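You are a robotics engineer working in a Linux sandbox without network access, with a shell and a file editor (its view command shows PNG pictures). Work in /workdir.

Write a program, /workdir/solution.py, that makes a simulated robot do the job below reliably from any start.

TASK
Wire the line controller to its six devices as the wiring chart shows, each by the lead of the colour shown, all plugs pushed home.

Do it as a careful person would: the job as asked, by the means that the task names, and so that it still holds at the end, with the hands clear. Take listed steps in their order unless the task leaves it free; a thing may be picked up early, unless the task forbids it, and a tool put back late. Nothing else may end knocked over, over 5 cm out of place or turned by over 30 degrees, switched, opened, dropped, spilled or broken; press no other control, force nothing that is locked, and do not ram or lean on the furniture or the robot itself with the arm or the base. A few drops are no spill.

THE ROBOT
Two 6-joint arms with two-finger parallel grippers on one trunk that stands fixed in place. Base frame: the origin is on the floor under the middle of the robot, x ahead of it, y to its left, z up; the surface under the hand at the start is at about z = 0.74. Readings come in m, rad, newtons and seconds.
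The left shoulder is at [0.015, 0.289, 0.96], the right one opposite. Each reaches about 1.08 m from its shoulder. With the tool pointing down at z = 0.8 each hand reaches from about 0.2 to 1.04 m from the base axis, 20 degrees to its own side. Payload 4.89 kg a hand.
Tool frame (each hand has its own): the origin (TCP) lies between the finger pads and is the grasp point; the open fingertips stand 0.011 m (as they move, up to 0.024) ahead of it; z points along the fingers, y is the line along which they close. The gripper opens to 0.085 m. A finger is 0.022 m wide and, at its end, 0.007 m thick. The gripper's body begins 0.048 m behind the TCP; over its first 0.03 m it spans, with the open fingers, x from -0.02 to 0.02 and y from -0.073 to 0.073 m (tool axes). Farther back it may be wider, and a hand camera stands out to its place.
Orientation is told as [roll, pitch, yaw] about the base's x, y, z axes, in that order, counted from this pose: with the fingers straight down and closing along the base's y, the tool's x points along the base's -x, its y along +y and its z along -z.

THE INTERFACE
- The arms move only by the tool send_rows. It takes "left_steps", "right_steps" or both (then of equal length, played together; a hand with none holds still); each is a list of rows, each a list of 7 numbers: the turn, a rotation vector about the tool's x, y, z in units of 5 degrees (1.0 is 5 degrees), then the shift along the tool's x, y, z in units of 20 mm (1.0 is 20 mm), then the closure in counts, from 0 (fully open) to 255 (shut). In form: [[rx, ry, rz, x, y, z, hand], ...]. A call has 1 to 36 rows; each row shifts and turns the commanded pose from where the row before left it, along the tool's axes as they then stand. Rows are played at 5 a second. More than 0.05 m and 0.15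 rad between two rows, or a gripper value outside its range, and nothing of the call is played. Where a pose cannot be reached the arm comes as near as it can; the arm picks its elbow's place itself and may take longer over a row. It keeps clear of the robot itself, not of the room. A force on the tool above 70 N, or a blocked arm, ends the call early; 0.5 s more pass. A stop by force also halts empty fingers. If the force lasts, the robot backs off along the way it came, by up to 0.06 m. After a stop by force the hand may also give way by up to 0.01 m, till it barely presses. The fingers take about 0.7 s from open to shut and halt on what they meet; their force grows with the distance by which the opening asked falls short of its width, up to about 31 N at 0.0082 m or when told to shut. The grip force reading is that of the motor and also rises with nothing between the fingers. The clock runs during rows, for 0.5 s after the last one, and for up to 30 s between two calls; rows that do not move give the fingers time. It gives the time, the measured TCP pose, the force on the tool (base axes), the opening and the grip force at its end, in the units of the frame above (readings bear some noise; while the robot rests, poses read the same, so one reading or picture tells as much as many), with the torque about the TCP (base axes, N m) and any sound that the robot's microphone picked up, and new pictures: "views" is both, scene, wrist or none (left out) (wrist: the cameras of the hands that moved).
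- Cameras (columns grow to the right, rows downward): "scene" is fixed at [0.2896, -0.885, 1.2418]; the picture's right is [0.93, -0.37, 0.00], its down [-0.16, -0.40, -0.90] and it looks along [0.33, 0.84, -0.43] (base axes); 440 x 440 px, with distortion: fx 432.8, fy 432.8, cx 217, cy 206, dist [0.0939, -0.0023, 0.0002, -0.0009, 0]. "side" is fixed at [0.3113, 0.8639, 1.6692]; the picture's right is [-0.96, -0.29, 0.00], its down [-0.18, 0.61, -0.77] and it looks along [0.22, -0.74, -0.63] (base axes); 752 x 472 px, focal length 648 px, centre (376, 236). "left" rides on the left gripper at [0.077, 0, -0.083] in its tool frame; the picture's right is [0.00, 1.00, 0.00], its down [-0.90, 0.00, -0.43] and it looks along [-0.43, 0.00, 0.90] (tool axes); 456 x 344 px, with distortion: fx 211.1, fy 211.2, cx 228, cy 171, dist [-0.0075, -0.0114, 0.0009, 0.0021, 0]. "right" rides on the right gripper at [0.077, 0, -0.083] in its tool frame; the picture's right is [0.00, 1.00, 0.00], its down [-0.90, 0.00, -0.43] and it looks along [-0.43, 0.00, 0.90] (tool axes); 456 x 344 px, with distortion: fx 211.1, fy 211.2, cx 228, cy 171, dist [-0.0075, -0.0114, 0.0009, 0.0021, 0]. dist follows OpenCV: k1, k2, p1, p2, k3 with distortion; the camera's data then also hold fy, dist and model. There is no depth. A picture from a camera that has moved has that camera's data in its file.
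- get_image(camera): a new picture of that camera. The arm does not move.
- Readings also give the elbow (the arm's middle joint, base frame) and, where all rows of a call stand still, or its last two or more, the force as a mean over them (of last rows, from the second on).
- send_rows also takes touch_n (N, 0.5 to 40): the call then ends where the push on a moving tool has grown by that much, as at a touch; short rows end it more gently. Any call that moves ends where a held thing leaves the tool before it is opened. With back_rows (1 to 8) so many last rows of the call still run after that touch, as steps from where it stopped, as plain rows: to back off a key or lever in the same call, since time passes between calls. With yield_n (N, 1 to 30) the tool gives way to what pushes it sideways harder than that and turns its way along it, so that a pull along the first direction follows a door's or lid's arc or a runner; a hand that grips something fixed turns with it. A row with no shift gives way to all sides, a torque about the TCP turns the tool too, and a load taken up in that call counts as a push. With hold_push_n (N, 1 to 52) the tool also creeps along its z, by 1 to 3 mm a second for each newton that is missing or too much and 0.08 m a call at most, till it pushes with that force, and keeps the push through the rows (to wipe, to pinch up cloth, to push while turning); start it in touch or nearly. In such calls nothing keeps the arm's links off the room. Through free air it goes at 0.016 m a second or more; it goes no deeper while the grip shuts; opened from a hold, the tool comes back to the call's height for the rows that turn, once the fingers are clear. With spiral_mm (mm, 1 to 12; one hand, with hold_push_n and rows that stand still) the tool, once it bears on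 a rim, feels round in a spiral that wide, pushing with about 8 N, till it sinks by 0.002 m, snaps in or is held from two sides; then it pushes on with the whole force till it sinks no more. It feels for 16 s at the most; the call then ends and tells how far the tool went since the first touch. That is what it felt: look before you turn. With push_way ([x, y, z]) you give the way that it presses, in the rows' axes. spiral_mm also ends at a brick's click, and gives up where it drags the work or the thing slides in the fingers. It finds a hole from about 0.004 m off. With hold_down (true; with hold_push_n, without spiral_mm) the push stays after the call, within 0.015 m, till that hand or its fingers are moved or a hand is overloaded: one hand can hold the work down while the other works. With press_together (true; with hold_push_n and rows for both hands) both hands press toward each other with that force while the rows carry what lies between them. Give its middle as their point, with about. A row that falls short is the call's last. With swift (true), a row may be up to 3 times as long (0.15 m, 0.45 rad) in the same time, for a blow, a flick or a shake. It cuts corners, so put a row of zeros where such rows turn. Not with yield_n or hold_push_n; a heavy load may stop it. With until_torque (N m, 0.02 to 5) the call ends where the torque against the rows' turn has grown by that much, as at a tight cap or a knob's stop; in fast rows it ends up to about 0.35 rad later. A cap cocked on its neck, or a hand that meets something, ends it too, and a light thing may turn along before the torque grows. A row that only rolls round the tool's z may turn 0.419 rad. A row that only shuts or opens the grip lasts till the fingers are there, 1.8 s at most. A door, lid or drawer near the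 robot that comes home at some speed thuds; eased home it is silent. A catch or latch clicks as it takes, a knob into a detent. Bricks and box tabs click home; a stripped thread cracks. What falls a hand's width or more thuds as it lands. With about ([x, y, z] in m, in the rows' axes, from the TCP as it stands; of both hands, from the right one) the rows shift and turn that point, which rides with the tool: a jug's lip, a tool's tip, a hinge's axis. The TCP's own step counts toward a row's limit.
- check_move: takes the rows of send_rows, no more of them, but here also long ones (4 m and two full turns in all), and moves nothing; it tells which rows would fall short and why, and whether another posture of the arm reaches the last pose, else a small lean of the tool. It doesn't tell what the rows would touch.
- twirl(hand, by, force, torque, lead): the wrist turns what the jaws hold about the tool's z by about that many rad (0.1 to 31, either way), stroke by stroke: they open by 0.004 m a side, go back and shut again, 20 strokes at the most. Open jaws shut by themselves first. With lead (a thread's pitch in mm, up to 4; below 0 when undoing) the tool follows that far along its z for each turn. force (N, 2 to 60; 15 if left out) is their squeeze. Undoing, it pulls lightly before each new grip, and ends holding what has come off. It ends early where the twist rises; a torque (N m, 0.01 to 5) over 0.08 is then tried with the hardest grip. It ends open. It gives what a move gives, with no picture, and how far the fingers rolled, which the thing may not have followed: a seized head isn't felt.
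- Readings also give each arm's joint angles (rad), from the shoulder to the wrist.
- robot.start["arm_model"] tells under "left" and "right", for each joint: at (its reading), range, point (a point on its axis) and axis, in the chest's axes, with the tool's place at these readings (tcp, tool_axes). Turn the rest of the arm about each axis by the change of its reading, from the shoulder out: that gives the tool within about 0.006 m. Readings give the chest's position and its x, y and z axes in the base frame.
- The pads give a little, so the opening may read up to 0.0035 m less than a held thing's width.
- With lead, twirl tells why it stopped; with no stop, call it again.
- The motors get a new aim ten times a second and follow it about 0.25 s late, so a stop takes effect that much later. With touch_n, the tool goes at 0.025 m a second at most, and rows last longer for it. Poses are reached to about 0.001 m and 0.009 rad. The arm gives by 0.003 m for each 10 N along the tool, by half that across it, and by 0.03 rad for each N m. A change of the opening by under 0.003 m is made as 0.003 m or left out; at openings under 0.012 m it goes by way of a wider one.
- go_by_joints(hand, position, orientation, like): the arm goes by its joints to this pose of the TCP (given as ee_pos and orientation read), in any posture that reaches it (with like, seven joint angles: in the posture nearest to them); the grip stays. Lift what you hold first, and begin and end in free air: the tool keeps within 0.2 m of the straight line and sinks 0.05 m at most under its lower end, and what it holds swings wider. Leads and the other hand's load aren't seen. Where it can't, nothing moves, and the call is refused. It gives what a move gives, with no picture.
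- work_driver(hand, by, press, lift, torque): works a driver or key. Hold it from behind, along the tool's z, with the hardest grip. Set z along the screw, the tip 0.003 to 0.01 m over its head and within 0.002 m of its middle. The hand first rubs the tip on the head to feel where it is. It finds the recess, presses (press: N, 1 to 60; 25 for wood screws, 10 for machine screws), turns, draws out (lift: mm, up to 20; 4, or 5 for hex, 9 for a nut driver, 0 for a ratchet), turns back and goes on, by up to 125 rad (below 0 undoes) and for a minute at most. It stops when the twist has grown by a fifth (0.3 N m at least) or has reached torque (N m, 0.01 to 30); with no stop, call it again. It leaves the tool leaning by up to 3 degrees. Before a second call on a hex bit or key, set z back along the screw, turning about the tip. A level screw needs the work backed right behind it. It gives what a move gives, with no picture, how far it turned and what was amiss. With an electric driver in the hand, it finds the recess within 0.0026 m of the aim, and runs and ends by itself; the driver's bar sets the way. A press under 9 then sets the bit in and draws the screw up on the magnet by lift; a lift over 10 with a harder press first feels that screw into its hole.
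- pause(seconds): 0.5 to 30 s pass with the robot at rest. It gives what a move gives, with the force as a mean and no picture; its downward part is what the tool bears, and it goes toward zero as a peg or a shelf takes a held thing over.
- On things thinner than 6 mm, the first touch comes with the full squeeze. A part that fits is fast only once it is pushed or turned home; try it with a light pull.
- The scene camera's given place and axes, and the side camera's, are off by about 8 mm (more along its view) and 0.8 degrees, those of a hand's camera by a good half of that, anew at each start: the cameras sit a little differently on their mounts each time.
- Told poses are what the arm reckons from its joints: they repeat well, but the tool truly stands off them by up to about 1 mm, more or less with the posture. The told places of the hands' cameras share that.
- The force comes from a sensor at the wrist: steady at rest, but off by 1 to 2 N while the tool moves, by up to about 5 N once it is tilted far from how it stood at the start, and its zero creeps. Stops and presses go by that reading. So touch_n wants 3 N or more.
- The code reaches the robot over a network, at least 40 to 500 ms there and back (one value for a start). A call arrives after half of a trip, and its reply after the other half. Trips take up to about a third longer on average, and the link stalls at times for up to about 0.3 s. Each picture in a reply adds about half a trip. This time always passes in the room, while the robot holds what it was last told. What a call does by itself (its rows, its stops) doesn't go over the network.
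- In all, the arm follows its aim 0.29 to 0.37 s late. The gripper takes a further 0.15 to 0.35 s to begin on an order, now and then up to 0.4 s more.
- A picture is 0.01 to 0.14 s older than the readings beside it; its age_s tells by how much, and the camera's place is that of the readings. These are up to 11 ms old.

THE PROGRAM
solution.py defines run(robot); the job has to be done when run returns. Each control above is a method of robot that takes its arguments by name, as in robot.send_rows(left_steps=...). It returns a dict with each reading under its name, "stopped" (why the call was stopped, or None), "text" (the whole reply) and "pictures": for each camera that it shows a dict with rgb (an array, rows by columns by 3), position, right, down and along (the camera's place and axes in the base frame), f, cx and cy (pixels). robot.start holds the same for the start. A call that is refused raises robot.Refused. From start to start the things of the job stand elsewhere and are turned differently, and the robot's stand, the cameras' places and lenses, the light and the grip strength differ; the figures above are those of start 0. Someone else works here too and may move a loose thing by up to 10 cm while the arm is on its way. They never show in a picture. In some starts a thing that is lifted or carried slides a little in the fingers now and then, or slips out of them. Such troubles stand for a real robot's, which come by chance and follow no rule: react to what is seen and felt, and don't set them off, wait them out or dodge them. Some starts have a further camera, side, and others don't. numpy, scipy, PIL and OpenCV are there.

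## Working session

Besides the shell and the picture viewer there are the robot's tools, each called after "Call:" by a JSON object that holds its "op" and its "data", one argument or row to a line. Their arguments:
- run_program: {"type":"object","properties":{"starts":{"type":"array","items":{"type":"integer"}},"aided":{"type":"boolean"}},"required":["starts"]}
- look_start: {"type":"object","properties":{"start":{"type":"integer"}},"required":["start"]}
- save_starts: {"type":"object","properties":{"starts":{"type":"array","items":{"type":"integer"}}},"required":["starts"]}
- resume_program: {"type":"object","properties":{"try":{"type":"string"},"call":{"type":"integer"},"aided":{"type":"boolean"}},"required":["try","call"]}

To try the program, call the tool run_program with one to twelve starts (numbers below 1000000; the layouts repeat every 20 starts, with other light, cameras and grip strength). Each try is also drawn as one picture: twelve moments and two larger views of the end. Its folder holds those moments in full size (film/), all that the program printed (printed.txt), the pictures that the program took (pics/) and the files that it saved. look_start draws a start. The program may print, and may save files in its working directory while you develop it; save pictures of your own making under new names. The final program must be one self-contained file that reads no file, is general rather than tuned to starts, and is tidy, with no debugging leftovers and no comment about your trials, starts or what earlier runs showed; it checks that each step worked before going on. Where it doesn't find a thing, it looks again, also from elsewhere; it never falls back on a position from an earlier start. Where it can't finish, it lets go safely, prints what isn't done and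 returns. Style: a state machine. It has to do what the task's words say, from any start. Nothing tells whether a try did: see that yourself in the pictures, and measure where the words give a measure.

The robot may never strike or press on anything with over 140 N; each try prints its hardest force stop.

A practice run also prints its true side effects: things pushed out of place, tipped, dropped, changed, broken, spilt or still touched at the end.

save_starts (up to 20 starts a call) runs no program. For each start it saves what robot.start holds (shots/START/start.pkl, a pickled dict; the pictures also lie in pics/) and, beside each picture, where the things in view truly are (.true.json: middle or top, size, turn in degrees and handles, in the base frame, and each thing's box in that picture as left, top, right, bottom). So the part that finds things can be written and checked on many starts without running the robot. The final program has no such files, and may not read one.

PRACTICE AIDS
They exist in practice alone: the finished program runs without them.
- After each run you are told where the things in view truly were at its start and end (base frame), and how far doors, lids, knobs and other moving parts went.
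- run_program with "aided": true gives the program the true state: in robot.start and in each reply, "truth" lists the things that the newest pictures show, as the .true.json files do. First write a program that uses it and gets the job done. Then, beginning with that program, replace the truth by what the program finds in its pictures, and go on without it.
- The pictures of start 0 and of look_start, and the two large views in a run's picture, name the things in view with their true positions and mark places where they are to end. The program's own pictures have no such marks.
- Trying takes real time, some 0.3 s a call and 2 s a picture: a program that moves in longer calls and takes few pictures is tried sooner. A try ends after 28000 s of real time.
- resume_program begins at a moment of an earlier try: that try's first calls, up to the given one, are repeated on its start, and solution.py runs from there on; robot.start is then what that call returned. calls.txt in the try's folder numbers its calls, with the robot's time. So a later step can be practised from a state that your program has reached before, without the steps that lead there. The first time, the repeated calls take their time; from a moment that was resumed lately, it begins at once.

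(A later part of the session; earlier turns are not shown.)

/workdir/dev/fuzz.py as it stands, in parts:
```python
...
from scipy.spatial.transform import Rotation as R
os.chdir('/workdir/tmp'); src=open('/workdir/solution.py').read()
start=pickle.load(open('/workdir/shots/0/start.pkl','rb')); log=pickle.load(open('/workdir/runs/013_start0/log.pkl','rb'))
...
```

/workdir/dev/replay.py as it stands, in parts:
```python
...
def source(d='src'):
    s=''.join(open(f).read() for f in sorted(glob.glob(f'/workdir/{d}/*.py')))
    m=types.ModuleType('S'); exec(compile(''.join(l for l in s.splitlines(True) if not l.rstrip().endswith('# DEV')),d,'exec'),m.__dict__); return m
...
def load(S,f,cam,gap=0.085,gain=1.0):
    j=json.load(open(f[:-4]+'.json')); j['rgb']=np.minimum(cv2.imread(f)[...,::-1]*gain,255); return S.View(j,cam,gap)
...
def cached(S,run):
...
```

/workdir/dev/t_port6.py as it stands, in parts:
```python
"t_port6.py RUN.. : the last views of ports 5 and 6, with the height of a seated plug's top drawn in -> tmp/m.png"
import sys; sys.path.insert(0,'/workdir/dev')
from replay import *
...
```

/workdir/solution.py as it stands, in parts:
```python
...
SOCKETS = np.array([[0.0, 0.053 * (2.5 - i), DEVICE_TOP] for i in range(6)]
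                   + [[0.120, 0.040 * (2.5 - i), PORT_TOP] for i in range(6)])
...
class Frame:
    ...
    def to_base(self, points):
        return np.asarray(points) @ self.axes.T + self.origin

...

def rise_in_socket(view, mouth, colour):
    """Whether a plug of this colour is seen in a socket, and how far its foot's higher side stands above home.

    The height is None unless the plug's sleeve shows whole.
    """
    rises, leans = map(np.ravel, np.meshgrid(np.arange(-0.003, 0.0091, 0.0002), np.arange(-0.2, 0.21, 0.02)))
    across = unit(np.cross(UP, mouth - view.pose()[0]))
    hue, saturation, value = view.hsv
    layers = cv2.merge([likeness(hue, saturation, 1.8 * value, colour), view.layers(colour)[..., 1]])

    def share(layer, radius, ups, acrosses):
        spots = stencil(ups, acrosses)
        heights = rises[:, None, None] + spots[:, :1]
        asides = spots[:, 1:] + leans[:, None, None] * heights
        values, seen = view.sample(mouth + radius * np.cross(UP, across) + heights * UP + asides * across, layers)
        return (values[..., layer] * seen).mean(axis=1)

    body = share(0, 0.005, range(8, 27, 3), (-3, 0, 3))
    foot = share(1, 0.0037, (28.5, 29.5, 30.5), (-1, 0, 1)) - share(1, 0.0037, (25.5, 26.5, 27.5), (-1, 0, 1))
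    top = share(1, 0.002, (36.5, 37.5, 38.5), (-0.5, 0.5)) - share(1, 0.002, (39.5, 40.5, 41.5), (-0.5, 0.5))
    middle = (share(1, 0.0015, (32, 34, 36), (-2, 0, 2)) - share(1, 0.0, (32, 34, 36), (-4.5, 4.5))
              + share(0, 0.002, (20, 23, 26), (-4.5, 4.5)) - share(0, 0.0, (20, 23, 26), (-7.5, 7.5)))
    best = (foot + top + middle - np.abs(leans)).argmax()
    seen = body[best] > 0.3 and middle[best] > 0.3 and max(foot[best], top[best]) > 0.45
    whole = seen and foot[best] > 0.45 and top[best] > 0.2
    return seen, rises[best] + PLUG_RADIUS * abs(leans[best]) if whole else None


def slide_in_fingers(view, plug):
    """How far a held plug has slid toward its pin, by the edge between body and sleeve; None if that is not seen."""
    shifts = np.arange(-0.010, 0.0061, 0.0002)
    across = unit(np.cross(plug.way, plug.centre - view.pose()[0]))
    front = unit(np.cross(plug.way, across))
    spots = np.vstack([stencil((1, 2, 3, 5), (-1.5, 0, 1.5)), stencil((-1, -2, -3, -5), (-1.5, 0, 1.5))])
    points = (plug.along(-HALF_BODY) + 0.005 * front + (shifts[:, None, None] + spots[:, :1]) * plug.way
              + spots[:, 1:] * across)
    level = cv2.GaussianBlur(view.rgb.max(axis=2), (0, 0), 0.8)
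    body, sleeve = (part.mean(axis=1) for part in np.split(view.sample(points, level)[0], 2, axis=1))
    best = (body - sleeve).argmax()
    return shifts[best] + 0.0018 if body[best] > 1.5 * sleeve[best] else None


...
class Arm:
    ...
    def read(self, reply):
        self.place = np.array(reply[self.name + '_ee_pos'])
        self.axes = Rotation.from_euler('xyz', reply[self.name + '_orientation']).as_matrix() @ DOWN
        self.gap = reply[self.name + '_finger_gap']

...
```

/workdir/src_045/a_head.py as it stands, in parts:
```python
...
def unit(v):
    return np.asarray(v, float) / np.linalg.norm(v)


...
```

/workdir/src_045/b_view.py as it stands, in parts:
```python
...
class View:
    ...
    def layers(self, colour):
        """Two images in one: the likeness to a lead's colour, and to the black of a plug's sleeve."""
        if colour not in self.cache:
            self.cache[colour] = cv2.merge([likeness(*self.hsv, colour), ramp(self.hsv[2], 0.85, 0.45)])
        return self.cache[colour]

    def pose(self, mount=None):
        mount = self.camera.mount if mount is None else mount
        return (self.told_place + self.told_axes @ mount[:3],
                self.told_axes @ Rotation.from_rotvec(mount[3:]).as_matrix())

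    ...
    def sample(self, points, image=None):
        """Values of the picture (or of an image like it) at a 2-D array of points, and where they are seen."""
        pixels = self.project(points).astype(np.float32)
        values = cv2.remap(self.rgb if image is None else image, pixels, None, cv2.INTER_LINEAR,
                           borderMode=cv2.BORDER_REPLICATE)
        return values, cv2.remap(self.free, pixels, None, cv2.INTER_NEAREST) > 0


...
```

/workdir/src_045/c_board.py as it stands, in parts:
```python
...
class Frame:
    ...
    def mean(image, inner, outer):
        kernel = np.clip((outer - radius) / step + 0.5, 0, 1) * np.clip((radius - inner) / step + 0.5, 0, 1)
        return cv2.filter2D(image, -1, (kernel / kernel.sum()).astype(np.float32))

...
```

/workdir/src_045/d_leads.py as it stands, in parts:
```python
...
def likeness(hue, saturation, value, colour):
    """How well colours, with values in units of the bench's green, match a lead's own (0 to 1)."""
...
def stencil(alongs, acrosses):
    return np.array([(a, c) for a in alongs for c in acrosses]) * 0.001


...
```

View /workdir/tmp/m.png

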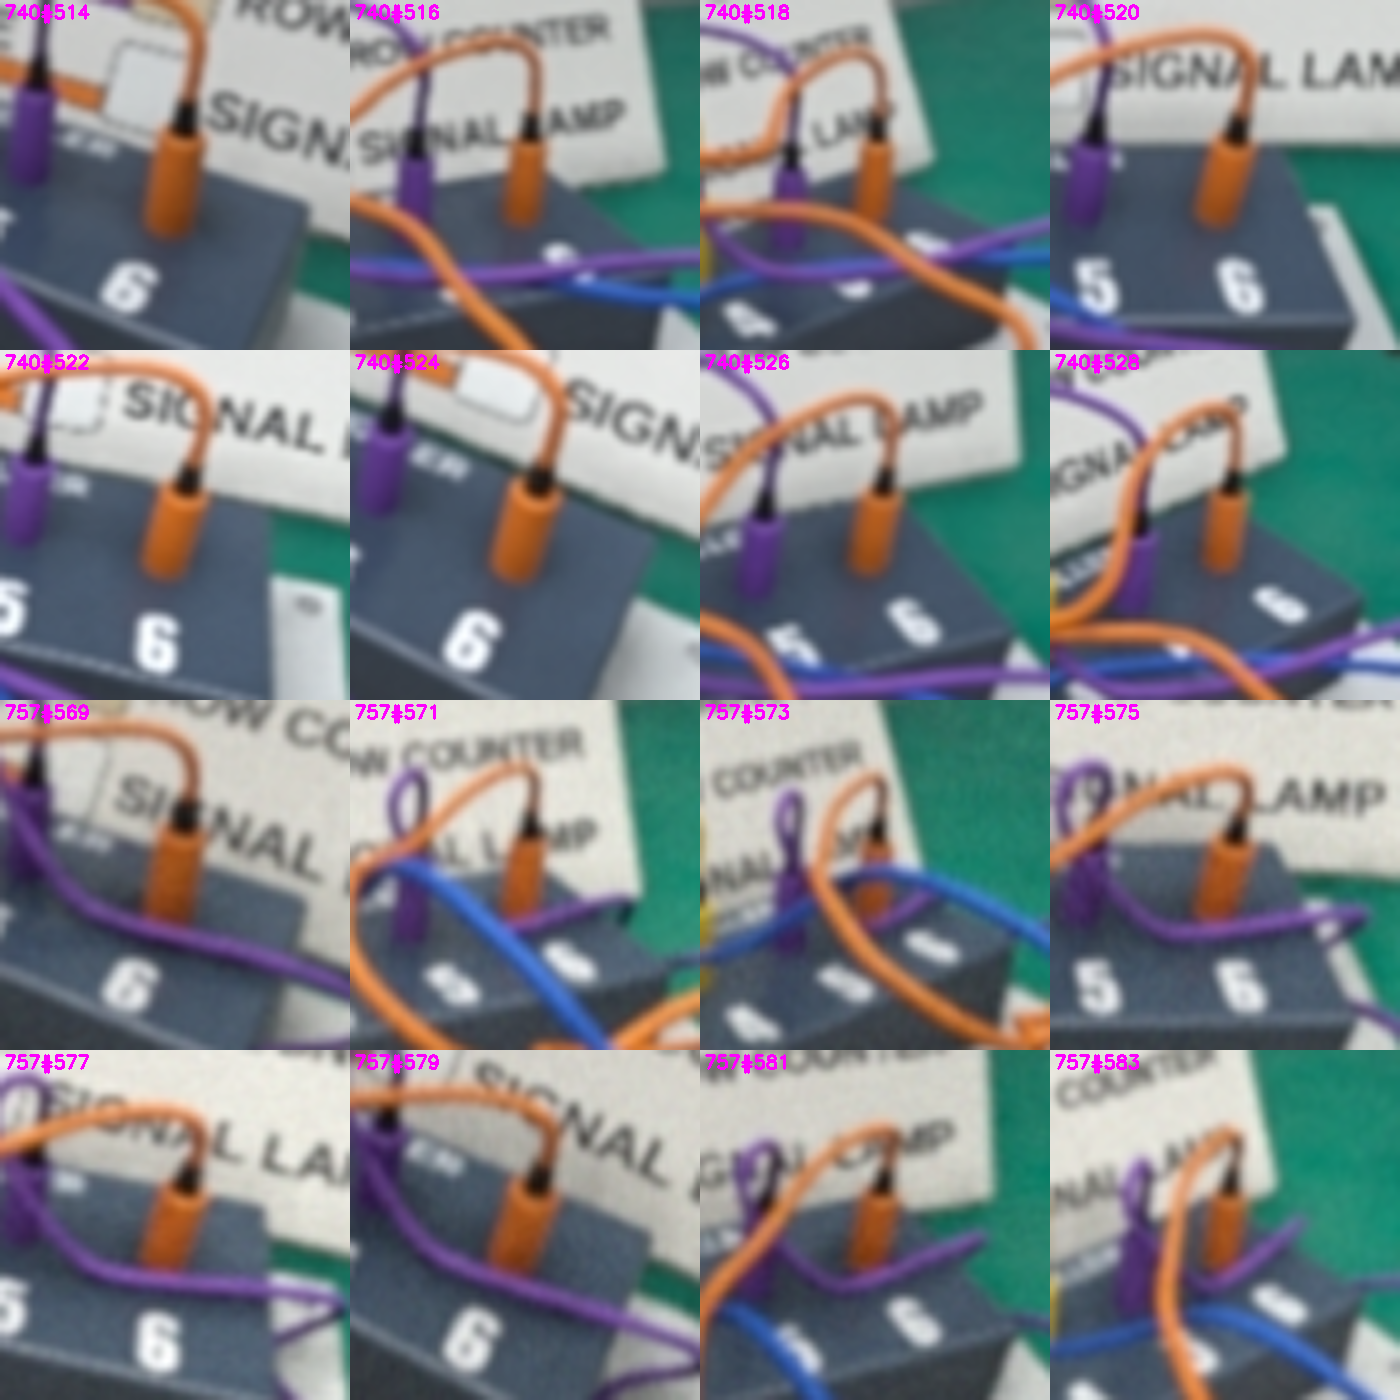

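```bash
cd /workdir && cat > dev/t_port6b.py <<'EOF'
"t_port6b.py RUN.. : height of the orange port plug from the edge between its body and sleeve alone"
import sys; sys.path.insert(0,'/workdir/dev')
from replay import *
import inspect
S=source()
txt=open('/workdir/solution.py').read()
a=txt.index('def rise_in_socket'); b=txt.index('def slide_in_fingers')
exec(txt[a:b].replace('def rise_in_socket','def rise2').replace("best = (foot + top + middle","best = (2 * foot + middle").replace("seen and foot[best] > 0.45 and top[best] > 0.2","seen and foot[best] > 0.35"),S.__dict__)
for run in sys.argv[1:]:
    cams,boards,P=cached(S,run); b=boards['right']; n=1
    while P[-n][0]-P[-n-1][0]<=2: n+=1
    V=[load(S,f,cams[h]) for _,h,f in P[-n:]]
    out=[]
    for i,k in ((11,'orange'),(10,'purple'),(9,'yellow')):
        m=[r*1000 for s,r in (S.rise2(v,b.to_base(S.SOCKETS[i]),k) for v in V) if r is not None]
        out.append((k,len(m),round(float(np.median(m)),1) if m else None))
    print(run[-3:],out)
EOF
python dev/t_port6b.py 045_start740 045_start757 045_start741 045_start748 045_start763; python -m py_compile solution.py && echo compiles; grep -nE "open\(|pickle|truth|imwrite|imread" solution.py
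```

```text
740 [('orange', 15, 1.5), ('purple', 14, 1.3), ('yellow', 11, 1.5)]
757 [('orange', 13, 2.3), ('purple', 7, 0.7), ('yellow', 12, 1.9)]
741 [('orange', 4, 1.0), ('purple', 3, 1.0), ('yellow', 4, 1.2)]
748 [('orange', 15, 1.0), ('purple', 15, 1.0), ('yellow', 15, 0.9)]
763 [('orange', 12, 1.7), ('purple', 12, 2.6), ('yellow', 11, 0.7)]
compiles
```

```bash
cd /workdir && cat > dev/t_port6c.py <<'EOF'
"t_port6c.py RUN.. : joint fit over the last views of the top of the orange port plug's body (x, y, z off its seated place, mm)"
import sys; sys.path.insert(0,'/workdir/dev')
from replay import *
from multiprocessing import Pool
cv2.setNumThreads(1)
def job(run):
    S=source(); cams,boards,P=cached(S,run); b=boards['right']; n=1
    while P[-n][0]-P[-n-1][0]<=2: n+=1
    V=[load(S,f,cams[h]) for _,h,f in P[-n:]]
    res=[]
    for i,k in ((11,'orange'),(10,'purple'),(9,'yellow')):
        mouth=b.to_base(S.SOCKETS[i])
        g=np.stack(np.meshgrid(np.arange(-3,3.1,.5),np.arange(-3,3.1,.5),np.arange(-3,7,.2),indexing='ij'),-1).reshape(-1,3)/1000
        tot=np.zeros(len(g))
        for v in V:
            across=S.unit(np.cross(S.UP,mouth-v.pose()[0])); h,s,val=v.hsv
            L=cv2.merge([S.likeness(h,s,1.8*val,k),v.layers(k)[...,1]])
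            def share(layer,radius,ups,acs):
                sp=S.stencil(ups,acs)
                p=mouth+g[:,None,:]+radius*np.cross(S.UP,across)+sp[:,:1]*S.UP+sp[:,1:]*across
                a,seen=v.sample(p,L); return (a[...,layer]*seen).mean(1)
            tot+=share(1,.0037,(28.5,29.5,30.5),(-1,0,1))-share(1,.0037,(25.5,26.5,27.5),(-1,0,1))
            tot+=.5*(share(1,.0015,(32,34,36),(-2,0,2))-share(1,0.,(32,34,36),(-4.5,4.5))+share(0,.002,(20,23,26),(-4.5,4.5))-share(0,0.,(20,23,26),(-7.5,7.5)))
        res.append((k,np.round(g[tot.argmax()]*1000,1).tolist()))
    return run[-3:],len(V),res
if __name__=='__main__':
    for r in Pool(2).map(job,sys.argv[1:]): print(*r)
EOF
python dev/t_port6c.py $(cd runs; ls -d 045_start*)
```

```text
740 15 [('orange', [1.0, -0.5, 1.0]), ('purple', [0.0, -0.5, 0.8]), ('yellow', [1.0, -0.5, 1.0])]
741 4 [('orange', [0.5, 0.0, 0.8]), ('purple', [0.0, 0.0, 1.0]), ('yellow', [1.0, 0.5, 0.8])]
742 14 [('orange', [0.5, -0.5, 1.2]), ('purple', [1.0, -1.0, 0.6]), ('yellow', [0.5, -0.5, 1.0])]
743 4 [('orange', [0.0, 0.0, 0.0]), ('purple', [0.5, 0.0, 0.0]), ('yellow', [1.5, 0.5, -0.2])]
744 15 [('orange', [0.5, 0.0, 1.4]), ('purple', [0.5, 0.0, 1.0]), ('yellow', [0.5, 0.0, 1.2])]
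745 15 [('orange', [0.5, 0.0, 1.6]), ('purple', [0.5, 0.0, 0.8]), ('yellow', [0.5, 0.0, 1.0])]
748 15 [('orange', [1.0, 0.0, 0.6]), ('purple', [0.0, 0.0, 1.0]), ('yellow', [0.5, 0.5, 0.6])]
751 6 [('orange', [-0.5, 0.5, 1.4]), ('purple', [0.0, 0.5, 0.4]), ('yellow', [-1.0, 0.5, 1.4])]
753 15 [('orange', [0.5, 0.0, 1.4]), ('purple', [0.0, 0.0, 1.0]), ('yellow', [0.0, 0.5, 1.4])]
757 15 [('orange', [1.0, 0.0, 1.6]), ('purple', [-0.5, 0.0, 0.6]), ('yellow', [0.5, 0.0, 1.8])]
759 6 [('orange', [0.0, 0.0, 1.0]), ('purple', [0.0, 0.0, 0.8]), ('yellow', [0.0, 0.0, 1.0])]
763 13 [('orange', [1.0, 0.0, 1.0]), ('purple', [0.0, -0.5, -0.2]), ('yellow', [0.5, -0.5, 0.6])]
```

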